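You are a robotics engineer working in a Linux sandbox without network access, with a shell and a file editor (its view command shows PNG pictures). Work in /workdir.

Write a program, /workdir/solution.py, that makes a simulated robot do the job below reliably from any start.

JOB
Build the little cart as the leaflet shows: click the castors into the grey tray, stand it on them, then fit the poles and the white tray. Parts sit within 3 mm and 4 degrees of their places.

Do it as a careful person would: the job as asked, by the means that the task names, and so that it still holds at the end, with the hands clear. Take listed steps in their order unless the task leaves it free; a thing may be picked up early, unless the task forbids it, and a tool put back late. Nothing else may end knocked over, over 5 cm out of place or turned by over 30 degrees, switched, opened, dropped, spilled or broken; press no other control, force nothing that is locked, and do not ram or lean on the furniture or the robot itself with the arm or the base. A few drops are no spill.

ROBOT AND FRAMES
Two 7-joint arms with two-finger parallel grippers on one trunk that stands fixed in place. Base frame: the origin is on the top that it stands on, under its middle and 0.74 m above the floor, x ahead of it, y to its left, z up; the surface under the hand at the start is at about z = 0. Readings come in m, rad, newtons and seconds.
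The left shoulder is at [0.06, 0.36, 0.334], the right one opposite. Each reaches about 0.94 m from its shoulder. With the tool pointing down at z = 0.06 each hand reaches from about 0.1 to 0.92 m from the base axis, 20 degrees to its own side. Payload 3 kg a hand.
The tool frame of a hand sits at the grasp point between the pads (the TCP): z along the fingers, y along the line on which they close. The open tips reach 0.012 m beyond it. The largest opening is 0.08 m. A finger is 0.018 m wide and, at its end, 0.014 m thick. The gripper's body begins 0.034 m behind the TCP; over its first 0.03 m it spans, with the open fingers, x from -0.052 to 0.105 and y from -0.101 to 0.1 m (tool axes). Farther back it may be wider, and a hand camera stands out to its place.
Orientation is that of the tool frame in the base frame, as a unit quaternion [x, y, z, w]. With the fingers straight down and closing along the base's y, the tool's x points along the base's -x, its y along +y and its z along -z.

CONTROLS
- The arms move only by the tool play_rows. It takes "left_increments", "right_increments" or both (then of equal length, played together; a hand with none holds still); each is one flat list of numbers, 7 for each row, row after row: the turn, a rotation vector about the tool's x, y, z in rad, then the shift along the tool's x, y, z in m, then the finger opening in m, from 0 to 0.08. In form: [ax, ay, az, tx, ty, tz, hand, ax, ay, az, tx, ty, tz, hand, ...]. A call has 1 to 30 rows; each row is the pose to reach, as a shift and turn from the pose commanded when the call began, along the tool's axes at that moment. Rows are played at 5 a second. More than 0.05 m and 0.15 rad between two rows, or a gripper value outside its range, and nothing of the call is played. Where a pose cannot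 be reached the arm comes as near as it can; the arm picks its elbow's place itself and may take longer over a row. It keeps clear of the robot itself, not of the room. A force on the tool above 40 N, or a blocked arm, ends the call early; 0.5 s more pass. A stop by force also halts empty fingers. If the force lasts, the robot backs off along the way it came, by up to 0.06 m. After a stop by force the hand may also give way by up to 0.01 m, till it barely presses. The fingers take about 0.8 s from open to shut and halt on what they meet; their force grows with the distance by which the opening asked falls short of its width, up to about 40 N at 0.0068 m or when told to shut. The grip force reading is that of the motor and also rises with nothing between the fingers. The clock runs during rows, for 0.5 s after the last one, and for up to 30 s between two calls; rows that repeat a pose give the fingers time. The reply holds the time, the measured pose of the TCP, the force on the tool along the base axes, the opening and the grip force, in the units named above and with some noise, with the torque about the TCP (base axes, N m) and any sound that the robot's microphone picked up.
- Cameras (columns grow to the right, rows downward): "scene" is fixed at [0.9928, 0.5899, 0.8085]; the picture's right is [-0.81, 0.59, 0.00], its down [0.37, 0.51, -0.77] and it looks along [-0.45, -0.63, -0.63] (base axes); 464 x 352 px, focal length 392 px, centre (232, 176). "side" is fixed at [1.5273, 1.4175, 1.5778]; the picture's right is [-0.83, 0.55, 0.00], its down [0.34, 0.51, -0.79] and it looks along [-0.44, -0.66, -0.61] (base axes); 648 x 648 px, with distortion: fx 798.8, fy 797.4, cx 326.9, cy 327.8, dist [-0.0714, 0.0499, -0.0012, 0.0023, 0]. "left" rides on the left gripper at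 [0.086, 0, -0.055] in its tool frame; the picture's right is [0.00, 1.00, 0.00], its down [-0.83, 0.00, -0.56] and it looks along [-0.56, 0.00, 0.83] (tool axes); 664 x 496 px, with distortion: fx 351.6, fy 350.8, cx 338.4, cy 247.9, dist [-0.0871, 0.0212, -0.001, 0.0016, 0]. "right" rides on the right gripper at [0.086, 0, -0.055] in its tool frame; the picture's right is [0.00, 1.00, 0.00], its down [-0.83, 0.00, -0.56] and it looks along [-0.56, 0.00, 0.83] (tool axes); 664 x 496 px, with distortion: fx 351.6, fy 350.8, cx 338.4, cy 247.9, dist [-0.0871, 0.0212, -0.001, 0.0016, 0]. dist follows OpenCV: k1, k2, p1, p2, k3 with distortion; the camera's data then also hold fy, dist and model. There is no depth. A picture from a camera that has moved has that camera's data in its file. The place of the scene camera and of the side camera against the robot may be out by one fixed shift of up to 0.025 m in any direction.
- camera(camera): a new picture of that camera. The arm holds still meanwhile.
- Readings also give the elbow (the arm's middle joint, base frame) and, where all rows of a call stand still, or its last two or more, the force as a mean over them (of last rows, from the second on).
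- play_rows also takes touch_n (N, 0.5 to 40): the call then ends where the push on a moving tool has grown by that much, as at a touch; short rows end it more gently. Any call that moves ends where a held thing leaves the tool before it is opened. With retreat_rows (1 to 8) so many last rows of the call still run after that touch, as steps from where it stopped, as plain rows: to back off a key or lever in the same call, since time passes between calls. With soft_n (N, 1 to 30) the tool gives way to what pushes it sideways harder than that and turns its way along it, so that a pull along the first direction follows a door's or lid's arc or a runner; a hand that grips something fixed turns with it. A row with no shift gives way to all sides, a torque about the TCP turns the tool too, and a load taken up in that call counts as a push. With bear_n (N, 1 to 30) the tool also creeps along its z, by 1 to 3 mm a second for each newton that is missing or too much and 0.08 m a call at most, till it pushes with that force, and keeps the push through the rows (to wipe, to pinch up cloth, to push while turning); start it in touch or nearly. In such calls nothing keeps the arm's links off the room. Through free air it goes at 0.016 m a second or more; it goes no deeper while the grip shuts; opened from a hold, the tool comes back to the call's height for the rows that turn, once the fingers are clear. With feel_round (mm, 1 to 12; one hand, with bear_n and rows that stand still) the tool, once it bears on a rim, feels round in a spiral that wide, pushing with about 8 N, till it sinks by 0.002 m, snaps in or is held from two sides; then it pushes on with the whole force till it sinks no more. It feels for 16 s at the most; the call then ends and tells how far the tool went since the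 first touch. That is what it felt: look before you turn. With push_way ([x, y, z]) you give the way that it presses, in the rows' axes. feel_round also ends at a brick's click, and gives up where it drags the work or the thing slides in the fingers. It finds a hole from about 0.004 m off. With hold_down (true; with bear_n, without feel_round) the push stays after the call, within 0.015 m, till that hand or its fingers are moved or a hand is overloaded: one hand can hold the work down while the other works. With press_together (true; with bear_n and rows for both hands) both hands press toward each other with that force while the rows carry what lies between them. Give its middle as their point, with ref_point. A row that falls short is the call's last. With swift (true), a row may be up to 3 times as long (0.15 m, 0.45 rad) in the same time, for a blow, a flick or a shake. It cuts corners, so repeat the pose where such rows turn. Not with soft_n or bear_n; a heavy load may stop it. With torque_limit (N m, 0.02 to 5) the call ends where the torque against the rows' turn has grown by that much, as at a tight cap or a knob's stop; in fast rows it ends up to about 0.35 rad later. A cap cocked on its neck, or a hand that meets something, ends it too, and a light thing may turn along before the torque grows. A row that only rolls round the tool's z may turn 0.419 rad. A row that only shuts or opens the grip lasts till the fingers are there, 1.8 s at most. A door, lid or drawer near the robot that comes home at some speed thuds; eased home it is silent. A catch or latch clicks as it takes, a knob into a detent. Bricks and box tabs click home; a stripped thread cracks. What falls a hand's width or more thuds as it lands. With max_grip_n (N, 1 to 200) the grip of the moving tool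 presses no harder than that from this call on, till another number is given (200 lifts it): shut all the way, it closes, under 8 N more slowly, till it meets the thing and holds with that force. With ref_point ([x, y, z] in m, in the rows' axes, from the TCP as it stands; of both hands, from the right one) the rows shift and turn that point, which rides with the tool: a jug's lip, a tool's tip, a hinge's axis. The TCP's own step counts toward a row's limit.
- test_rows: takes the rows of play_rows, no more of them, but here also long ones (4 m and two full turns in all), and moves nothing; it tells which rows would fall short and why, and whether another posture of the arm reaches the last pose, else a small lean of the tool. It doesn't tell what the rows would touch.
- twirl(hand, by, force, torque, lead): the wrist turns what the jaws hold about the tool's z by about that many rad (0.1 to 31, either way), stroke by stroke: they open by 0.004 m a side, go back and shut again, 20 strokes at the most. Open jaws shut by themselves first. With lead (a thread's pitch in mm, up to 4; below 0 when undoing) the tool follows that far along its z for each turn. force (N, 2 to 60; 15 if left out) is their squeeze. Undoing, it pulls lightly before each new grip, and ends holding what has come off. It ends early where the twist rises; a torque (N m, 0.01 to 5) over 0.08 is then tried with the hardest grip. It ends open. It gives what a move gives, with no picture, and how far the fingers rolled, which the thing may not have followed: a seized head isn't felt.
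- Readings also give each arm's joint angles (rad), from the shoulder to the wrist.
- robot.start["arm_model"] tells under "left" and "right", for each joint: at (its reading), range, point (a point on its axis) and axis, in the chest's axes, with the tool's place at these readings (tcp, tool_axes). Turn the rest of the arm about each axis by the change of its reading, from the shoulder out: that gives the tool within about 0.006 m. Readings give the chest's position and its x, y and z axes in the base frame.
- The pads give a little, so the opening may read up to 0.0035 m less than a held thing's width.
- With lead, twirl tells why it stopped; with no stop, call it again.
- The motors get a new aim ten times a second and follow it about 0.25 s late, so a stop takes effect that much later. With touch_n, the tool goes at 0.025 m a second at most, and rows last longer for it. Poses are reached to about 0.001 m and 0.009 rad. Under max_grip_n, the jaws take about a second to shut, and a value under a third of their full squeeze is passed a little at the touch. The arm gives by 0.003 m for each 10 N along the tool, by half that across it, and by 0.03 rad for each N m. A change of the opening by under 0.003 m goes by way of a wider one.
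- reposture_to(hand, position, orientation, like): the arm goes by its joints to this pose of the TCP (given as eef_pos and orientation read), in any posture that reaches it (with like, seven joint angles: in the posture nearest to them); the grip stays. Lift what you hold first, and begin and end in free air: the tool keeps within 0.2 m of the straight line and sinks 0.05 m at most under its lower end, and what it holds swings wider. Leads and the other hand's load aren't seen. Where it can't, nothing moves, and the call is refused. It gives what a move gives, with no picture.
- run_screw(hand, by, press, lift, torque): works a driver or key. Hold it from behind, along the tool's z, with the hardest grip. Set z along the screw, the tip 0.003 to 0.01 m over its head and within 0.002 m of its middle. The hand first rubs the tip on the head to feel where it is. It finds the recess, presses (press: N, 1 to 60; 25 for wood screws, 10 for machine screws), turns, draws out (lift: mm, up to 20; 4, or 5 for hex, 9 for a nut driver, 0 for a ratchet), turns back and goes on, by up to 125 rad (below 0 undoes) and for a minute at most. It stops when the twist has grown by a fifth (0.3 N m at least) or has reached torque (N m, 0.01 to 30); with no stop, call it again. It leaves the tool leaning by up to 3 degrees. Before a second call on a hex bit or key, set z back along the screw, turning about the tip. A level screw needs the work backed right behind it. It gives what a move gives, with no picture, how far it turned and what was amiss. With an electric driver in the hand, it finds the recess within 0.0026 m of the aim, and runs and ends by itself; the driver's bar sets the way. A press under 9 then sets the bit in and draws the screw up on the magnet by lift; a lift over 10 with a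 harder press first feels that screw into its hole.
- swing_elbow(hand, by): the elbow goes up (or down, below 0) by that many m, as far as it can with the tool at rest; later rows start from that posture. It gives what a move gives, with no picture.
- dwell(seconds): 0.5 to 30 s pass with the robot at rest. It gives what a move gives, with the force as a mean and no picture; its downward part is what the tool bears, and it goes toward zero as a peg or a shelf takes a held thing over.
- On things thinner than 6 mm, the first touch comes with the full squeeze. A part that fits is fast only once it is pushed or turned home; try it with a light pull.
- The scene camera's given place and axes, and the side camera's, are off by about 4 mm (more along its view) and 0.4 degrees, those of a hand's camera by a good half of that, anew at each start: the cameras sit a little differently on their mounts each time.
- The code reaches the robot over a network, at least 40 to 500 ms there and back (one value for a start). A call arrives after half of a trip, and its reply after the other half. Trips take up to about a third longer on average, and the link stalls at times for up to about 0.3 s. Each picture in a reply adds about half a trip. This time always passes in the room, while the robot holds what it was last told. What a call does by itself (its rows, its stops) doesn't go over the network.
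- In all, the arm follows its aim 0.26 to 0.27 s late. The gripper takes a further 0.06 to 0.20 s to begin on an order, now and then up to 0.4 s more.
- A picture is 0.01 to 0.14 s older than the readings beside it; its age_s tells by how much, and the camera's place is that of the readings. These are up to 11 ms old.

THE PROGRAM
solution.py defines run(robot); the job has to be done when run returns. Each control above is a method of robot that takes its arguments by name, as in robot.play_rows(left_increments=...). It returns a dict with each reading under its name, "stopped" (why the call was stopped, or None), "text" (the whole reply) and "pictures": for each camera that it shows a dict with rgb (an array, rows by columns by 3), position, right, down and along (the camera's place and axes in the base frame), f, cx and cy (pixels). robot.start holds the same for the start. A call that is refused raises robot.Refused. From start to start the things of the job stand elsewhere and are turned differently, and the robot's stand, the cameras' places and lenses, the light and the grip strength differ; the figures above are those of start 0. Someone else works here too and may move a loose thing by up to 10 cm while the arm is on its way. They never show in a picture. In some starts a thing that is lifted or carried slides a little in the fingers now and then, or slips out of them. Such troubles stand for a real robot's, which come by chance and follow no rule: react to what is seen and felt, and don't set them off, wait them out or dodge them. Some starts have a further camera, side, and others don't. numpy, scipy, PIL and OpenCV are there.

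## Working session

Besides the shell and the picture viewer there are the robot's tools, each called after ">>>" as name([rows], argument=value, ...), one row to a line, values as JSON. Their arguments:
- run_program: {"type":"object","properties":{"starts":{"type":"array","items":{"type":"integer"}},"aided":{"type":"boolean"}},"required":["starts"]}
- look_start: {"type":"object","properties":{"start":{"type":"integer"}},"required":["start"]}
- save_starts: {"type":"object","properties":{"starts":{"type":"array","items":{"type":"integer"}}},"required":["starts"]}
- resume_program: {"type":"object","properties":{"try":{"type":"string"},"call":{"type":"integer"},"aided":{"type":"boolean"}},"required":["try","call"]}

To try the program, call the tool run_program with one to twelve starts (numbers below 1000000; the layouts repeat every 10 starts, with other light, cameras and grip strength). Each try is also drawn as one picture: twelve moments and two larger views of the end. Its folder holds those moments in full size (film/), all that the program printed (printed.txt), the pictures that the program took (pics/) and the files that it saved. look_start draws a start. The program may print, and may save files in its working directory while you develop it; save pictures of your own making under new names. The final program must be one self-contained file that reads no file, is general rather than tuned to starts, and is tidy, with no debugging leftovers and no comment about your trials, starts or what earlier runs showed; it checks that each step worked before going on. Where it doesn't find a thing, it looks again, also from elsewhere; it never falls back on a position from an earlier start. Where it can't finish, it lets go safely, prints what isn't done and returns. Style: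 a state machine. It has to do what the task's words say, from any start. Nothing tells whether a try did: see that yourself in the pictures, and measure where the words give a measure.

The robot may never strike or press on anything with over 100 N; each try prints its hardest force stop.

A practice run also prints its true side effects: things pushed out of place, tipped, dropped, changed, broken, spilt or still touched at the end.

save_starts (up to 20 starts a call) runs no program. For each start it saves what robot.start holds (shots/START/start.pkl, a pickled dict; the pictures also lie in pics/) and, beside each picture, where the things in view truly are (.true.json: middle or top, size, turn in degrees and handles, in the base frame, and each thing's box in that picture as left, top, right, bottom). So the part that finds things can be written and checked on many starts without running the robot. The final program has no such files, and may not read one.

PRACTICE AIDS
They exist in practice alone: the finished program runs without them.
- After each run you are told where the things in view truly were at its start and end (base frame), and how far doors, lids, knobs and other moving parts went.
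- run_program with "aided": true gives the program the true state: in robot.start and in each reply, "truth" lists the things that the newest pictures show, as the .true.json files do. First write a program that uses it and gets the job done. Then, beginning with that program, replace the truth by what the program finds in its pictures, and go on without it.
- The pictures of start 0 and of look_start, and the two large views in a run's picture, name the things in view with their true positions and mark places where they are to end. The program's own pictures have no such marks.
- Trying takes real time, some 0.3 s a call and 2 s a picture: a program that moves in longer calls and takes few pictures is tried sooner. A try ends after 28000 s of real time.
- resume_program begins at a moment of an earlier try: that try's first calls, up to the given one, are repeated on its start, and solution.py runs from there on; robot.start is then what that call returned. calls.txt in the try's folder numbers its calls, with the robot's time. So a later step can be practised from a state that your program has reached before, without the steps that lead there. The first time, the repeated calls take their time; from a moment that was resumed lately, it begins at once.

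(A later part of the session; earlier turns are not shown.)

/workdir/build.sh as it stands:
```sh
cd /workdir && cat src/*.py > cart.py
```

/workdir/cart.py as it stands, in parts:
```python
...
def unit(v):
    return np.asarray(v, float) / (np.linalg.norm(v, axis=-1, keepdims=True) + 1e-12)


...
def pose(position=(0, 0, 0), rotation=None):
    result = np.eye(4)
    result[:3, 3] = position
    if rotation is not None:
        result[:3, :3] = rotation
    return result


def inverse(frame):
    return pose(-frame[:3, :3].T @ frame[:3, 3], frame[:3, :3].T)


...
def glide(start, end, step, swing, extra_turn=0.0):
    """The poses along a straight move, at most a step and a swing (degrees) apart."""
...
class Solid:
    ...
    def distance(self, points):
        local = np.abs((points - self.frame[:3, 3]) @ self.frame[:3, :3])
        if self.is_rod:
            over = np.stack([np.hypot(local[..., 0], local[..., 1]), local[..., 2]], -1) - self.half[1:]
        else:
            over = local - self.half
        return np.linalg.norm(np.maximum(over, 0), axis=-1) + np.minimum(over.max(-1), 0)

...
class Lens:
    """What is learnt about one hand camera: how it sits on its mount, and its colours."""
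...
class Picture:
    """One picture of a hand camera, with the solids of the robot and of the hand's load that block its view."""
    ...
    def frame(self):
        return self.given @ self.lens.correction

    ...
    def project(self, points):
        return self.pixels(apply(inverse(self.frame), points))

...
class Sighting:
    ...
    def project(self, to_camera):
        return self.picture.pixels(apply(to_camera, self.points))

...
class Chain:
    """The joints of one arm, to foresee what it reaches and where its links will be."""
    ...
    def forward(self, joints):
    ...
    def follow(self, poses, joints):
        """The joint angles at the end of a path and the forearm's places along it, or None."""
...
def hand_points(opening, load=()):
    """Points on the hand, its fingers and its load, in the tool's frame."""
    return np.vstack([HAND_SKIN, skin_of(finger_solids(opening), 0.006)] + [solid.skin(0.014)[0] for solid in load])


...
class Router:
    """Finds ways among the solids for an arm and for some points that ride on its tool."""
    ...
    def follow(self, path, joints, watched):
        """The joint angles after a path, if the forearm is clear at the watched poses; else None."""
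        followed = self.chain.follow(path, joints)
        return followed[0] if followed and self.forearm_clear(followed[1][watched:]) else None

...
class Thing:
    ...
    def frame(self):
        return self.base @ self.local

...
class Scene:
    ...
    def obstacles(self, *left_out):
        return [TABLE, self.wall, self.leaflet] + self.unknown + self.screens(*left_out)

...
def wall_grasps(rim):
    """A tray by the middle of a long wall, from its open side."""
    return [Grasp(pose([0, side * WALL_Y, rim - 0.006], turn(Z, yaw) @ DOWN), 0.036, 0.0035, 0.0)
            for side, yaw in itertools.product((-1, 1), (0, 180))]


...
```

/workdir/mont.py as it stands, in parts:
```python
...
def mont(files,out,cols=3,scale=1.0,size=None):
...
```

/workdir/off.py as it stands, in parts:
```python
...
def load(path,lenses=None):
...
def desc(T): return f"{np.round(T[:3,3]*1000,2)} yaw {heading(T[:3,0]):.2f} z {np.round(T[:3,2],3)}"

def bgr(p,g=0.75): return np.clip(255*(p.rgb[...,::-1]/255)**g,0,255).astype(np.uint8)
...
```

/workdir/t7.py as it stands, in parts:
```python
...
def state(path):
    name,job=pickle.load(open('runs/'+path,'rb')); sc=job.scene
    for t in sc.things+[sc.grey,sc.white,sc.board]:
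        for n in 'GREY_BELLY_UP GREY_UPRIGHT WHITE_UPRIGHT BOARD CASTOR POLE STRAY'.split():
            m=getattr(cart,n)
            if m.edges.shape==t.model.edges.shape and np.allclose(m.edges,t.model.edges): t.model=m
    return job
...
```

```bash
cd /workdir && cat src/h_job.py
```

```text
# --------------------------------------------------------------------------------- job

TAB_UP = turn(Y, 86)
CART_PLACE = np.array([0.49, -0.07])
HANDOVER_PLACES = [(0.48, 0.04, 0.27), (0.48, 0.04, 0.31), (0.52, 0.0, 0.31), (0.45, 0.08, 0.33)]
ON_END = turn(X, -90) @ turn(Z, 90)


class Job:
    """The state machine.  Each state does one step and returns the next state."""

    MOST_SETBACKS = 25

    def __init__(self, robot):
        self.rig, self.scene = Rig(robot), Scene()
        self.left, self.right = self.rig.left, self.rig.right
        self.calibrated = False
        self.overview = []
        self.part = self.grasp = self.seat = None
        self.misses = 0

    def run(self, state=None):
        state, setbacks = state or self.survey, 0
        while state:
            try:
                state = state()
            except Trouble as trouble:
                setbacks += 1
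                print(f"{state.__name__}: {trouble}")
                state = self.recover if setbacks <= self.MOST_SETBACKS else self.give_up

    # ---- moving and looking

    def rest(self, arm):
        """Take an arm to its own side of the table."""
        target = tool([0.45, 0.47 * arm.sign - 0.04, 0.38], -45 * arm.sign)
        if gap_between(arm.aim, target)[0] > 0.02:
            arm.travel(target, self.scene.obstacles())
            arm.raise_elbow()

    def use(self, arm):
        self.rest(arm.other)
        return arm

    def arms_for(self, point):
        """Both arms, the handier one first."""
        return (self.left, self.right) if point[1] > 0.1 else (self.right, self.left)

    def look_from(self, arm, position, yaw, pitch):
        """A picture from this place of the camera, in a list that is empty if there is no way there."""
        return [arm.look()] if arm.try_travel(camera_pose(position, yaw, pitch), self.scene.obstacles()) else []

    def look_at(self, arm, thing, distance, yaw, earlier=()):
        """A picture of a thing from above, from another direction than the earlier ones."""
        screens = self.scene.screens(thing, *self.scene.on(thing))
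        probes = thing.centre + 0.02 * np.array([Z, Z + X, Z - X, Z + Y, Z - Y])
        for farther, turned, pitch in itertools.product((0, 0.06, 0.13, 0.2), (0, 60, -60, 120, -120, 180), (22, 0, 45)):
            looks = tool((0, 0, 0), yaw + turned, pitch)[:3, :3] @ turn(Y, 8) @ CAMERA_LOOKS
            eye = thing.centre - (distance + farther) * looks
            if hidden(screens, eye, probes).any() or any(angle_between(looks, thing.centre - p.eye) < 20 for p in earlier):
                continue
            for picture in self.look_from(arm, eye, yaw + turned, pitch):
                return picture
        raise Trouble(f"the {arm.side} camera gets no view of the {thing.kind}")

    # ---- taking stock

    def survey(self):
        pictures = []
        for arm, places in ((self.left, (0.05, 0.32)), (self.right, (-0.53, -0.25))):
            if self.part in (self.scene.grey, self.scene.white) and self.part.holder is arm:
                continue
            if arm is self.right or self.scene.things:
                self.use(arm)
            own = [picture for y in places for picture in self.look_from(arm, (0.52, y, 0.48), 0, 32)]
            if arm.lens.table is None and own:
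                arm.lens.learn_colours(own)
            pictures += own
        if not pictures:
            raise Trouble("neither camera gets over the table")
        self.overview = pictures
        self.scene.update(pictures)
        return self.decide if self.calibrated else self.calibrate_cameras

    def calibrate_cameras(self):
        grey = self.scene.grey
        for arm in (self.right, self.left):
            self.use(arm)
            pictures = []
            for offset, yaw, pitch in (((0, 0, 0.34), 0, 25), ((-0.11, 0, 0.28), 0, 0), ((0, 0.07, 0.35), 90, 15),
                                       ((0.1, 0, 0.28), 160, 0), ((0, 0, 0.34), 160, 25)):
                position = grey.centre + np.array(offset) * (1, arm.sign, 1)
                pictures += self.look_from(arm, position, -arm.sign * yaw, pitch)
            if len(pictures) < 3:
                raise Trouble(f"the {arm.side} camera gets too few views of the grey tray")
            before = arm.lens.correction
            frame, share = calibrate(arm.lens, pictures, grey.model, grey.frame)
            print("calibrated", share)
            if share < 0.75:
                arm.lens.correction = before
                raise Trouble("the views of the grey tray disagree")
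            grey.put(frame, None)
        self.calibrated = True
        self.scene.update(self.overview)
        return self.decide

    def decide(self):
        """Go on with the part in hand, or with the first step of the leaflet that is not done."""
        scene, grey = self.scene, self.scene.grey
        if self.part is grey and not scene.upright:
            return self.hand_over
        if self.part:
            return self.place
        if len(scene.on(grey, "castor")) < 4:
            return self.fetch_castor
        if not scene.upright:
            return self.fetch_grey_tray
        if len(scene.on(grey, "pole")) < 4:
            return self.fetch_pole
        return self.inspect if scene.white.carrier is grey else self.fetch_white_tray

    # ---- where a part may go

    def free_seats(self, carrier, frames):
        taken = [thing.local[:3, 3] for thing in self.scene.on(carrier)]
        return [frame for frame in frames if all(np.linalg.norm(frame[:3, 3] - other) > 0.03 for other in taken)]

    def seats_for(self, part):
        """The seats of a part in the cart, and then those from which it can be taken anew."""
        scene, grey, board = self.scene, self.scene.grey, self.scene.board
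        if part.kind == "castor":
            return [[Seat(grey, frame, 0.012, 10.0, 2 * (grey.frame @ frame)[0, 3])
                     for frame in self.free_seats(grey, CART_CASTOR_SEATS)],
                    [Seat(board, frame @ pose(SHOULDER, turn(Z, yaw)) @ pose(-SHOULDER), 0.011, 5.0)
                     for frame in self.free_seats(board, BOARD_CASTOR_SEATS) for yaw in range(0, 360, 30)],
                    self.table_seats(part, 0.05, spun(pose(0.0225 * Z, TAB_UP), 45))]
        if part.kind == "pole":
            return [[Seat(grey, turned @ pose(rotation=turn(X, end)), SOCKET_DEPTH, 6.0, 2 * (grey.frame @ frame)[0, 3])
                     for frame in self.free_seats(grey, CART_POLE_SEATS) for turned in spun(frame, 30) for end in (0, 180)]]
        if part is scene.white:
            return [[Seat(grey, frame, WHITE_SOCKET_DEPTH, 5.0) for frame in spun(pose(TOP_ABOVE_CART * Z), 180)]]
        if scene.upright:
            return [self.table_seats(part, 0.11, spun(pose(CART_HEIGHT * Z, turn(Z, 90)), 180), CART_PLACE)]
        return [[Seat(None, pose(place, ON_END) @ twin, cost=rank)
                 for rank, place in enumerate(HANDOVER_PLACES) for twin in (pose(), HALF_TURN)]]

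    def table_seats(self, part, radius, stances, near=None):
        """Seats on the table where the part has room all round."""
        left_out = [part] + self.scene.on(part)
        near = part.centre if near is None else near
        skin = apply(inverse(part.frame), skin_of(self.scene.whole(part), 0.014))
        around = [solid for solid in self.scene.obstacles(*left_out) if solid is not TABLE]
        seats = []
        for spot, stance in itertools.product(self.scene.clear_spots(radius, near, left_out, 15 if part.kind == 'castor' else 5)[:14], stances):
            frame = shifted(stance, [*spot, 0])
            room = clearance(around, apply(frame, skin), 0.04)
            if room > 0.012:
                seats.append(Seat(None, frame, cost=5 * np.linalg.norm(spot - near[:2]) + 30 * (0.04 - room)))
        return seats

    def planner(self, arm, part):
        most_tilt = 56 if part.kind == "castor" else 95
        return Planner(self.scene, arm, part, self.grasps_for(part), self.seats_for(part), most_tilt)

    def grasps_for(self, part):
        if part is self.scene.grey:
            return rib_grasps()
        return {"castor": castor_grasps, "pole": pole_grasps, "white tray": lambda: wall_grasps(0.0)}[part.kind]()

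    # ---- fetching

    def fetch_castor(self):
        """Those on the board go first, which makes room for the loose ones."""
        scene = self.scene
        if not scene.on(scene.board, "castor"):
            for stray in scene.on(None, "stray"):
                self.identify(stray)
        return self.fetch(scene.on(scene.board, "castor") + scene.on(None, "castor"), "castor")

    def identify(self, stray):
        arm = self.use(self.arms_for(stray.centre)[0])
        pictures = [self.look_at(arm, stray, 0.22, yaw_of(arm.aim))]
        pictures.append(self.look_at(arm, stray, 0.22, yaw_of(arm.aim), pictures))
        frame, share = locate_castor(stray.centre, pictures, self.scene.screens(stray))
        print("stray", stray.centre, frame[:3, 3], frame[:3, 2], share)
        if share > SURE:
            stray.kind, stray.model = "castor", CASTOR
            stray.put(frame, None)
        else:
            stray.kind = "unknown"

    def fetch_grey_tray(self):
        grey = self.scene.grey
        arm = self.use(self.right)
        if not self.scene.confirm(grey, [self.look_at(arm, grey, 0.33, yaw_of(arm.aim))]):
            raise Trouble("the grey tray is not where it was")
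        return self.fetch([grey], grey.kind, [self.right])

    def fetch_pole(self):
        return self.fetch(self.scene.on(None, "pole") + self.scene.on(self.scene.board, "pole"), "pole")

    def fetch_white_tray(self):
        return self.fetch([self.scene.white], "white tray")

    def fetch(self, parts, name, arms=None):
        if not parts:
            raise Trouble(f"no further {name} is found")
        for rank, part in itertools.product(range(len(arms or "lr")), parts):
            arm = self.use((arms or self.arms_for(part.centre))[rank])
            plan = self.planner(arm, part).choose(part.frame)
            if plan:
                print("plan", arm.side, part.kind, part.centre, "tilts", tilt(part.frame @ plan.grasp.frame), tilt(seat_frame(plan.seat) @ plan.grasp.frame), seat_frame(plan.seat)[:3, 3])
                self.seat, self.misses = plan.seat, 0
                self.take(arm, part, plan.grasp)
                return self.decide
        raise Trouble(f"there is no way to take a {name}")

    def take(self, arm, part, grasp):
        """Come down on a part, making sure on the way that it is still there, and lift it."""
        scene = self.scene
        arm.opening = grasp.opening
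        sigmas = FLAT if part in (scene.grey, scene.white) else NEAR
        for height in (0.14, LIFT):
            target = part.frame @ grasp.frame
            if arm.try_travel(shifted(target, height * Z), scene.obstacles(), [target] * (height == LIFT)):
                picture = arm.look()
                if picture.inside(picture.project(part.centre), 30) and not scene.confirm(part, [picture], sigmas):
                    raise Trouble(f"the {part.kind} is not where it was")
        target = part.frame @ grasp.frame
        arm.travel(shifted(target, LIFT * Z), scene.obstacles(), [target])
        if arm.feel(target, 4) and gap_between(arm.tool, target)[0] > 0.004:
            arm.shift(LIFT * Z, 0.01)
            raise Trouble(f"the fingers met something above the {part.kind}")
        self.close_on(arm, part, grasp)
        arm.shift(LIFT * Z, 0.008)
        self.check_grip()

    def close_on(self, arm, part, grasp):
        frame, width = part.frame, arm.grip(0.0)
        if not max(0.7 * grasp.width - 0.002, 0.001) < width < grasp.width + 0.005:
            arm.grip(grasp.opening)
            raise Trouble(f"the fingers did not close on the {part.kind}")
        part.put(frame, arm)
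        part.local[1, 3] = inverse(grasp.frame)[1, 3]
        self.part, self.grasp = part, grasp._replace(width=width)
        self.note_hold()

    def note_hold(self):
        arm = self.part.holder
        arm.load = [solid.moved(inverse(arm.tool)) for solid in self.scene.whole(self.part)]
        self.grasp = self.grasp._replace(frame=inverse(self.part.local))

    def holds(self):
        return self.part.holder.width > max(0.6 * self.grasp.width, 0.001)

    def check_grip(self):
        if not self.holds():
            raise Trouble(f"the {self.part.kind} has slipped out of the fingers")

    def check_hold(self, pictures):
        """See how the part lies in the fingers now: it may have slid out a little, or else sideways, or turned."""
        self.check_grip()
        part, hand = self.part, self.part.holder.tool
        pictures, screens = [picture.of_the_load() for picture in pictures], self.scene.screens() + self.scene.riding(part)
        outward = [pose(z * Z) for z in (0, 0.007, 0.014, 0.021)]
        otherwise = [slide @ change for slide in outward for change in
                     [pose(x * X) for x in (-0.016, -0.008, 0.008, 0.016)]
                     + [pose(rotation=turn(axis, angle)) for axis in (Y, Z) for angle in (-18, 18)]]
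        for changes in (outward, otherwise):
            fits = [fit(part.model, hand @ change @ part.local, pictures, IN_HAND, 0.004, screens) for change in changes]
            print("    hold", np.round([share for _, share in fits], 2))
            frame, share = fit(part.model, max(fits, key=lambda found: found[1])[0], pictures, IN_HAND, 0.002, screens)
            if share > SURE:
                print("    hold changed", share, np.round((inverse(hand) @ frame - part.local)[:3, 3] * 1000, 1), round(gap_between(frame, part.frame)[1], 1))
                part.put(frame, part.holder)
                self.note_hold()
                return
        raise Trouble(f"it does not show how the {part.kind} lies in the fingers")

    # ---- placing

    def choose_seat(self):
        """The seat that was planned for the part in hand, or another if that one no longer does."""
        arm, planner = self.part.holder, self.planner(self.part.holder, self.part)
        if not (self.seat and np.isfinite(planner.strain(self.grasp, seat_frame(self.seat)))
                and planner.carries(arm.aim, arm.joints, self.grasp, self.seat)):
            plan = planner.choose(held=self.grasp)
            if plan is None:
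                raise Trouble(f"there is no way to put the {self.part.kind} anywhere")
            self.seat = plan.seat
            print("new seat", seat_frame(self.seat)[:3, 3])
        return self.seat

    def hand_over(self):
        """Hold the grey tray on end, and take it from its open side with the left hand."""
        scene, grey, giver, taker = self.scene, self.scene.grey, self.right, self.left
        self.use(giver).travel(shifted(seat_frame(self.choose_seat()) @ self.grasp.frame, HOVER * Z), scene.obstacles())
        grasp = max(wall_grasps(GREY_RIM), key=lambda g: (grey.frame @ g.frame)[0, 3] - 0.01 * (grey.frame @ g.frame)[2, 0])
        taker.opening = grasp.opening
        taker.travel(grey.frame @ grasp.frame @ pose([0, 0, -0.2]) @ pose(inverse(grasp.frame)[:3, 3] * Y), scene.obstacles())
        grey.model = GREY_UPRIGHT
        try:
            for back in (0.05, 0.0):
                self.check_hold([taker.look()])
                target = grey.frame @ grasp.frame @ pose(-back * Z)
                if back:
                    taker.move(target, 0.02)
                elif taker.feel(target, 4) and gap_between(taker.tool, target)[0] > 0.004:
                    raise Trouble("the left fingers met something before the wall of the grey tray")
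            self.close_on(taker, grey, grasp)
        except Trouble:
            grey.model = GREY_BELLY_UP
            raise
        giver.load, self.seat = [], None
        giver.grip(0.04)
        giver.move(giver.aim @ pose(-0.1 * Z), 0.02)
        self.rest(giver)
        return self.decide

    def place(self):
        """Bring the part in hand over its seat, look, and lower it until it is home."""
        scene, part, arm = self.scene, self.part, self.use(self.part.holder)
        seat = self.choose_seat()
        goal = seat_frame(seat) @ self.grasp.frame
        arm.travel(shifted(goal, (seat.depth + HOVER) * Z), scene.obstacles(), [goal])
        self.check_grip()
        if part is scene.white:
            self.watch_from_the_side()
        else:
            picture = arm.look()
            self.check_hold([picture])
            if seat.carrier and not scene.confirm(seat.carrier, [picture]):
                raise Trouble(f"the {seat.carrier.kind} is not where it was")
        distance, angle = gap_between(goal, seat_frame(seat) @ self.grasp.frame)
        if distance < 0.008 and angle < 6 and self.lower(seat):
            self.let_go(seat)
            return self.decide
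        self.misses += 1
        if self.misses % 5 == 0:
            raise Trouble(f"the {part.kind} does not go home")
        return self.place

    def watch_from_the_side(self):
        """See the white tray and the cart under it with the free hand's camera."""
        scene, arm = self.scene, self.part.holder.other
        pictures = []
        for away, height, pitch in ((0.38, 0.36, -35), (0.30, 0.52, -10)):
            pictures += self.look_from(arm, [*(scene.grey.centre + arm.sign * away * Y)[:2], height], -90 * arm.sign, pitch)
        if not pictures or not scene.confirm(scene.grey, pictures):
            raise Trouble("the cart is not where it was")
        self.check_hold(pictures + [arm.other.look()])
        for pole in scene.on(scene.grey, "pole"):
            before = pole.frame
            print("  pole", scene.confirm(pole, pictures, IN_A_HOLE, (0.003,)), apply(pole.frame, 0.09 * Z * np.sign(pole.frame[2, 2])) - apply(before, 0.09 * Z * np.sign(before[2, 2])), pole.local[:3, 3])

    def lower(self, seat):
        """Lower the part into its seat; tells whether it is home."""
        arm = self.part.holder
        goal = seat_frame(seat) @ self.grasp.frame
        arm.move(shifted(goal, (seat.depth + HOVER) * Z), 0.01)
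        arm.feel(shifted(goal, (seat.depth + 0.005) * Z), 3)
        print("  miss", np.round((arm.tool - goal)[:3, 3] * 1000, 1))
        arm.heard_click = False
        arm.feel(shifted(goal, -(0.003 if seat.depth else 0.01) * Z), seat.force, 0.002)
        high = arm.tool[2, 3] - goal[2, 3]
        print("  high", round(high * 1000, 1), arm.heard_click, arm.read("wrist_force"))
        self.check_grip()
        must_click = self.part.kind == "castor" and seat.carrier is self.scene.grey
        if arm.heard_click if must_click else high < 0.004:
            return True
        arm.move(shifted(goal, (seat.depth + HOVER) * Z), 0.008)
        return False

    def let_go(self, seat):
        part, arm = self.part, self.part.holder
        part.put(seat_frame(seat), seat.carrier)
        self.part, self.seat, arm.load = None, None, []
        arm.grip(self.grasp.opening)
        arm.shift(0.06 * Z, 0.02)
        if tilt(arm.aim) > 20:
            arm.raise_elbow()

    # ---- ending

    def inspect(self):
        self.rest(self.left)
        self.rest(self.right)
        return None

    def recover(self):
        if self.part and not self.holds():
            part, arm = self.part, self.part.holder
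            self.part, arm.load, arm.opening = None, [], 0.08
            part.put(part.frame, None)
            self.scene.things.remove(part)
        self.scene.unknown = [UNKNOWN]
        return self.survey

    def give_up(self):
        print("gave up")
        return None


def run(robot):
    Job(robot).run()
```

```bash
cd /workdir && cat devrig.py off.py t9.py mont.py; ls runs; ls runs/020_start2 runs/020_start4 | head -80
```

```text
"""dev wrapper: logs pictures, prints calls"""
import sys,os,pickle,time,atexit
sys.path.insert(0,'/workdir')
import numpy as np
np.set_printoptions(precision=4,suppress=True,linewidth=200)
class Spy:
    def __init__(s,robot,verbose=True,start=None):
        s._r=robot; s.Refused=robot.Refused; s.start=dict(robot.start); s.verbose=verbose; s.tag=''; s.n=0
        s.first=start
        s.rd=robot.start; s.f=open('log.pks','wb'); s.truth=robot.start.get('truth'); s.calls=0
    def camera(s,camera):
        r=s._r.camera(camera=camera); s.truth=r.get('truth'); s.calls+=1
        pickle.dump(dict(rd={k:v for k,v in s.rd.items() if k not in('pictures','arm_model')},pic=r['pictures'][camera],cam=camera,tag=s.tag,truth=r.get('truth'),call=s.calls),s.f); s.f.flush(); s.n+=1
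        return r
    def __getattr__(s,name):
        def call(**kw):
            r=getattr(s._r,name)(**kw); s.calls+=1
            if name=='test_rows': return r
            s.rd=r
            h=kw.get('hand') or ('left' if 'left_increments' in kw else 'right')
            extra=[l for l in r['text'].split('\n') if not l.startswith(('left','right','chest','t:'))]
            opts={k:v for k,v in kw.items() if 'increments' not in k}
            if s.verbose or r['stopped'] or extra:
                print(f'  [{s.calls}]',name[:5],h[0],r['t'],opts or '',(r['stopped'] or '')[:70],r[h+'_eef_pos'],'F',r[h+'_wrist_force'],r[h+'_torque'],'g',r[h+'_grip_width'],[e[:150] for e in extra if e!=r['stopped']] or '')
            return r
        return call
    def tell(s,name):
        r=s.camera('scene'); out=[t for t in r['truth'] if name in t['name']]
        for t in out: print('   T',t['name'],t['centre'],t['yaw'],t['tilt'],t['foot_top_z'])
        return out
def resumed(robot,path,verbose=True):
    import cart
    st=pickle.load(open(path,'rb')); spy=Spy(robot,verbose); spy.start=st['start']; rig=cart.Rig(spy)
    rig.call('dwell',seconds=0.5)
    for a,l in zip((rig.left,rig.right),st['lens']):
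        a.lens=l; a.aim=a.tool; a.opening=0 if a.read('finger_force')>5 else min(0.08,a.width)
    return spy,rig,st
def cam(pos,yaw,pitch):
    import cart
    T=cart.tool([0,0,0],yaw,pitch); return cart.shifted(T,np.array(pos)-T[:3,:3]@cart.CAMERA_AT)
def desc(T): return f"{np.round(T[:3,3]*1000,2)} yaw {np.degrees(np.arctan2(T[1,0],T[0,0])):.2f} z {np.round(T[:3,2],4)}"
import pickle,time,os
os.system('sh /workdir/build.sh')
from cart import *
import cart, dev
from mont import mont
def load(path,lenses=None):
    if os.path.exists(f'/workdir/runs/{path}/log.pks'):
        log=[]; f=open(f'/workdir/runs/{path}/log.pks','rb')
        try:
            while True: log.append(pickle.load(f))
        except (EOFError,pickle.UnpicklingError): pass
    else: log=pickle.load(open(f'/workdir/runs/{path}/log.pkl','rb'))
    lenses=lenses or {'left':Lens(),'right':Lens()}
    out=[]
    for l in log:
        h=l['cam']
        if h not in lenses: continue
        T=dev.pose_of(l['rd'],h); T[:3,3]=np.array(l['pic']['position'])-T[:3,:3]@CAMERA_AT
        p=Picture(l['pic'],lenses[h],T,[q.moved(T) for q in finger_solids(l['rd'][h+'_grip_width'])]); p.tag=l['tag']; p.call=l.get('call'); p.hand=h; p.truth=l['truth']; p.rd=l['rd']; p.data=l['pic']; out.append(p)
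    return out,lenses
def truths(pics,name):
    out=[]
    for p in pics:
        for t in p.truth or []:
            if name in t['name'] and t['centre'] not in [a['centre'] for a in out]: out.append(t)
    return out
def draw(p,items,scale=2,crop=None,gain=1.0,screens=()):
    """items: (model, frame)"""
    im=np.clip(255*(p.rgb[...,::-1]*gain/255)**0.8,0,255).astype(np.uint8)
    im=cv2.resize(im,None,fx=scale,fy=scale,interpolation=cv2.INTER_CUBIC); allp=[]
    for m,T in items:
        tc=inverse(p.frame)@T; s=Sighting(p,m,tc,0.0,screens); px=s.project(tc); ok=s.agreeing()>0.5
        for q,o in zip(px,ok):
            cv2.circle(im,tuple(int(round(v)) for v in (q+0.5)*scale-0.5),1,(0,255,0) if o else (0,0,255),-1)
        allp.append(px)
    if crop is not None:
        if np.isscalar(crop):
            a=np.vstack(allp); c=(a.min(0)+a.max(0))/2 if len(a) else p.size/2; crop=(c[0],c[1],crop)
        im=cv2.getRectSubPix(im,(int(2*crop[2]*scale),int(2*crop[2]*scale)),(float(int(crop[0]*scale)),float(int(crop[1]*scale))))
    return im
def desc(T): return f"{np.round(T[:3,3]*1000,2)} yaw {heading(T[:3,0]):.2f} z {np.round(T[:3,2],3)}"

def bgr(p,g=0.75): return np.clip(255*(p.rgb[...,::-1]/255)**g,0,255).astype(np.uint8)
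np.set_printoptions(precision=4,suppress=True,linewidth=200)
from t7 import *
cal=pickle.load(open('v/cal.pkl','rb'))
class Fake:
    def __init__(s,start): s.start=start
def put_arm(job,arm,T):
    q=arm.chain.follow(glide(arm.aim,T,0.03,7),arm.joints)[0]
    job.rig.reading=dict(job.rig.reading); r=job.rig.reading
    r[arm.side+'_eef_pos']=T[:3,3]; r[arm.side+'_orientation']=Rotation.from_matrix(T[:3,:3]).as_quat(); r[arm.side+'_joint angles']=q; arm.aim=T
def make(s):
    path=f'v/job{s}.pkl'
    pics,l=load(f'008_start{s}',cal[s][0])
    st=pickle.load(open(f'shots/{s}/start.pkl','rb')); st.pop('pictures')
    job=Job(Fake(st)); S=[p for p in pics if p.tag=='survey']
    for h in l: l[h].learn_colours([p for p in S if p.hand==h])
    job.scene.update(S); C=[p for p in pics if p.tag=='castor']
    for stray in job.scene.on(None,'stray'):
        if not C or stray.centre[0]<0.26: job.scene.things.remove(stray); continue
        k=min(range(0,len(C),2),key=lambda k:np.linalg.norm(C[k].project(stray.centre)-C[k].centre))
        f,sh=locate_castor(stray.centre,C[k:k+2],job.scene.screens(stray)); stray.kind,stray.model='castor',CASTOR; stray.put(f,None)
    for arm in (job.left,job.right): put_arm(job,arm,tool([0.45, 0.47 * arm.sign - 0.04, 0.38], -45 * arm.sign))
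    job.rig.robot=None
    pickle.dump(('x',job),open(path,'wb'))
if __name__=='__main__':
  for s in map(int,sys.argv[1:]):
    if not os.path.exists(f'v/job{s}.pkl'): make(s)
    job=state(f'../v/job{s}.pkl'); print('start',s)
    for part in job.scene.on(job.scene.board,'castor')+job.scene.on(None,'castor'):
        for k in range(3):
            plan=show(job,job.right,part)
            if not plan: break
            part.put(seat_frame(plan.seat),plan.seat.carrier)
            if plan.seat.carrier is job.scene.grey: break
import sys,cv2,numpy as np
def mont(files,out,cols=3,scale=1.0,size=None):
    ims=[cv2.imread(f) if isinstance(f,str) else f for f in files]
    ims=[i for i in ims if i is not None]
    if scale!=1: ims=[cv2.resize(i,None,fx=scale,fy=scale,interpolation=cv2.INTER_AREA if scale<1 else cv2.INTER_CUBIC) for i in ims]
    h=max(i.shape[0] for i in ims);w=max(i.shape[1] for i in ims)
    rows=(len(ims)+cols-1)//cols
    M=np.zeros((rows*h,cols*w,3),np.uint8)
    for k,i in enumerate(ims):
        M[k//cols*h:k//cols*h+i.shape[0],k%cols*w:k%cols*w+i.shape[1]]=i
    cv2.imwrite(out,M)
if __name__=='__main__':
    mont(sys.argv[4:],sys.argv[1],int(sys.argv[2]),float(sys.argv[3]))
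002_start0
003_start0
004_start2
005_start2
006_start2
007_start2
008_start0
008_start1
008_start2
008_start3
008_start4
008_start5
008_start6
008_start7
008_start8
008_start9
009_start2
010_start2
011_start2
012_start2
013_start2
014_start2
015_start2
016_start2
017_start2
018_start0
019_start0
020_start2
020_start3
020_start4
runs/020_start2:
__pycache__
calls.txt
cart_used.py
film
film.png
log.pks
pics
printed.txt
solution.py
state0.pkl
state10.pkl
state107.pkl
state108.pkl
state32.pkl
state42.pkl
state49.pkl
state57.pkl
state64.pkl
state75.pkl
state82.pkl
state90.pkl
state97.pkl

runs/020_start4:
__pycache__
calls.txt
cart_used.py
film
film.png
log.pks
pics
printed.txt
solution.py
state0.pkl
state103.pkl
state114.pkl
state122.pkl
state128.pkl
state134.pkl
state142.pkl
state148.pkl
state155.pkl
state159.pkl
state163.pkl
state167.pkl
state28.pkl
state38.pkl
state45.pkl
state53.pkl
state62.pkl
state71.pkl
state78.pkl
state8.pkl
state86.pkl
state93.pkl
```

View /workdir/start0/pics/000_scene.png

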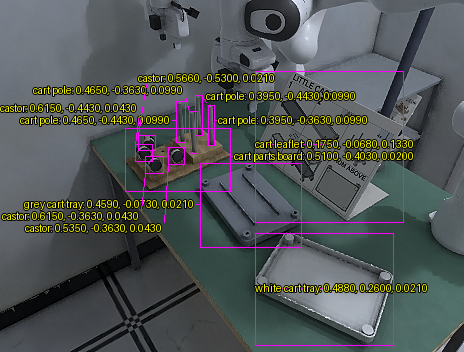

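```bash
cd /workdir && cat > t10.py <<'EOF'
from t7 import *
job=state('020_start2/state108.pkl'); sc=job.scene; L=job.left; grey=sc.grey
print(desc(grey.frame), desc(job.right.tool), desc(L.tool), L.joints)
grasp = max(wall_grasps(GREY_RIM), key=lambda g: (grey.frame @ g.frame)[0, 3] - 0.01 * (grey.frame @ g.frame)[2, 0])
T=grey.frame @ grasp.frame @ pose([0, 0, -0.2]) @ pose(inverse(grasp.frame)[:3, 3] * Y)
print(desc(T), desc(grey.frame@grasp.frame))
sc.unknown=[]
R=Router(L,hand_points(0.08),sc.obstacles())
q,pl=L.chain.follow(glide(L.aim,T,0.03,6),L.joints)
print(q); print(pl[-1])
for s in R.solids:
    d=s.distance(pl[-1]).min()
    if d<0.12: print(round(d,3),s.frame[:3,3],s.half,s is sc.leaflet)
print(sc.leaflet.frame,sc.leaflet.half)
pics,l=load('014_start2')
print([(p.tag,p.hand) for p in pics])
ims=[]
for p in pics[:6]:
    ims.append(bgr(p))
mont(ims,'v/a.png',3,0.7)
EOF
python t10.py
```

```text
[479.96  40.02 295.16] yaw 81.88 z [ 0.007  1.    -0.006] [439.52  -3.78 295.42] yaw -90.29 z [ 0.01   1.    -0.006] [450.24 429.94 380.1 ] yaw 134.97 z [ 0.002  0.004 -1.   ] [-0.052 -0.51  -0.108  2.447 -0.059  1.199 -0.909]
[481.29 228.01 294.07] yaw -98.12 z [-0.007 -1.     0.006] [572.87  27.37 295.15] yaw -98.12 z [-0.007 -1.     0.006]
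[ 1.0467  0.2297 -1.2726  2.4902  1.5009  1.8805 -2.5936]
[[0.621  0.5456 0.0662]
 [0.5911 0.5278 0.1151]
 [0.5613 0.51   0.164 ]
 [0.5058 0.4923 0.1973]
 [0.4503 0.4746 0.2305]
 [0.4051 0.4553 0.2757]
 [0.3685 0.4361 0.3261]
 [0.4069 0.4359 0.3495]
 [0.441  0.4358 0.3703]]
0.066 [ 0.5  0.  -0.5] [1.5 2.  0.5] False
[[ 0.9083 -0.1072 -0.4044  0.1335]
 [ 0.098   0.9942 -0.0436 -0.0178]
 [ 0.4067  0.      0.9135  0.0964]
 [ 0.      0.      0.      1.    ]] [0.1    0.2276 0.15  ]
[('socket', 'right'), ('socket', 'right'), ('pover0', 'right'), ('pover0', 'right'), ('plift0', 'right'), ('phover0', 'right'), ('pin0', 'right'), ('pover1', 'right'), ('pover1', 'right'), ('plift1', 'right'), ('phover1', 'right'), ('pin1', 'right'), ('pover2', 'right'), ('pover2', 'right'), ('plift2', 'right'), ('phover2', 'right'), ('pin2', 'right'), ('pover3', 'right'), ('pover3', 'right'), ('plift3', 'right'), ('phover3', 'right'), ('pin3', 'right')]
```

View /workdir/v/a.png

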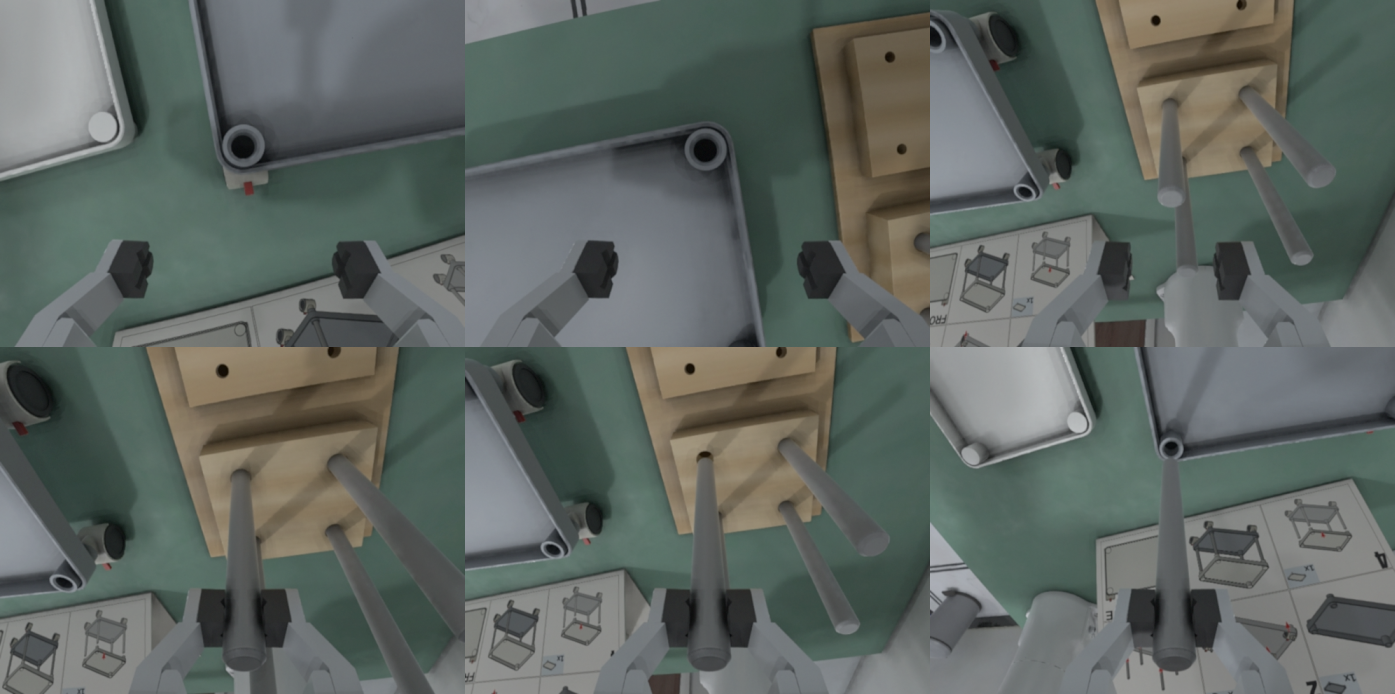

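```bash
cd /workdir && cat > t11.py <<'EOF'
from t7 import *
for s in (0,2,4,7,13):
  st=pickle.load(open(f'shots/{s}/start.pkl','rb'))
  class F: start=st
  rig=Rig(F)
  for a in (rig.left,rig.right):
    _,p,d=a.chain.forward(a.joints)
    fore=unit(p[4]-p[3]); 
    print(s,a.side,'d4.fore',round(d[4]@fore,2),'d5.d3',round(d[5]@d[3],2),'d5',d[5],'elbow',p[3],st[a.side+'_elbow'],'wrist',p[4],p[5])
EOF
python t11.py
```

```text
0 left d4.fore -0.98 d5.d3 0.96 d5 [ 0.845   0.5347 -0.0015] elbow [0.2036 0.2987 0.6208] [0.204, 0.3002, 0.6218] wrist [ 0.4296 -0.017   0.5617] [ 0.4296 -0.017   0.5617]
0 right d4.fore 0.98 d5.d3 1.0 d5 [0.3857 0.9226 0.0011] elbow [ 0.0012 -0.3369  0.6544] [0.0011, -0.3364, 0.6526] wrist [ 0.3551 -0.485   0.5708] [ 0.3551 -0.485   0.5708]
2 left d4.fore -0.98 d5.d3 1.0 d5 [ 0.5802  0.8145 -0.0008] elbow [0.2307 0.2503 0.5901] [0.2324, 0.2509, 0.5912] wrist [0.5412 0.032  0.4892] [0.5412 0.032  0.4892]
2 right d4.fore 0.98 d5.d3 1.0 d5 [0.336  0.9419 0.0008] elbow [ 0.0158 -0.3425  0.6573] [0.0148, -0.3408, 0.6571] wrist [ 0.3584 -0.4637  0.5081] [ 0.3584 -0.4637  0.5081]
4 left d4.fore -0.98 d5.d3 0.93 d5 [ 0.8069  0.5907 -0.0005] elbow [0.2649 0.2758 0.5738] [0.2657, 0.2773, 0.5763] wrist [ 0.5117 -0.0112  0.4689] [ 0.5117 -0.0112  0.4689]
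4 right d4.fore 0.98 d5.d3 1.0 d5 [0.5616 0.8274 0.0003] elbow [-0.0022 -0.3193  0.6519] [-0.0047, -0.3189, 0.6535] wrist [ 0.3084 -0.5306  0.5371] [ 0.3084 -0.5306  0.5371]
7 left d4.fore -0.98 d5.d3 1.0 d5 [0.5963 0.8028 0.0012] elbow [0.2029 0.2597 0.61  ] [0.2004, 0.2597, 0.6118] wrist [0.5149 0.0297 0.5462] [0.5149 0.0297 0.5462]
7 right d4.fore 0.98 d5.d3 1.0 d5 [0.5396 0.8419 0.0001] elbow [-0.0016 -0.3183  0.6521] [-0.0023, -0.3176, 0.6525] wrist [ 0.3001 -0.5105  0.4899] [ 0.3001 -0.5105  0.4899]
13 left d4.fore -0.98 d5.d3 1.0 d5 [ 0.6419  0.7668 -0.0004] elbow [0.1905 0.2635 0.6174] [0.187, 0.2644, 0.6192] wrist [0.491  0.0152 0.5695] [0.491  0.0152 0.5695]
13 right d4.fore 0.98 d5.d3 1.0 d5 [ 0.3898  0.9209 -0.0009] elbow [-0.0012 -0.3312  0.6535] [-0.0017, -0.3338, 0.6558] wrist [ 0.3402 -0.475   0.5229] [ 0.3402 -0.475   0.5229]
```

```bash
cd /workdir && cat > t11.py <<'EOF'
from t7 import *
ims=[]
for s in (0,1,2,3,4,5,6,7,8,9):
  st=pickle.load(open(f'shots/{s}/start.pkl','rb'))
  if 'side' not in st['pictures']: continue
  class F: start=st
  rig=Rig(F); p=Picture(st['pictures']['side'],Lens(),np.eye(4)); im=cv2.resize(bgr(p),None,fx=2,fy=2)
  for a in (rig.left,rig.right):
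    _,pt,d=a.chain.forward(a.joints)
    d=d.copy(); d[4]*=np.sign(d[4]@(pt[4]-pt[3]))
    for b in pt[4]+Chain.FOREARM@d[4:6]:
        q=p.project(b); r=0.065*p.focal[0]/np.linalg.norm(b-p.eye)
        cv2.circle(im,tuple((q*2).astype(int)),int(r*2),(0,0,255),1)
  ims.append(im[50:750,350:1100])
mont(ims[:2],'v/a.png',2,1)
EOF
python t11.py
```

```text
(no output)
```

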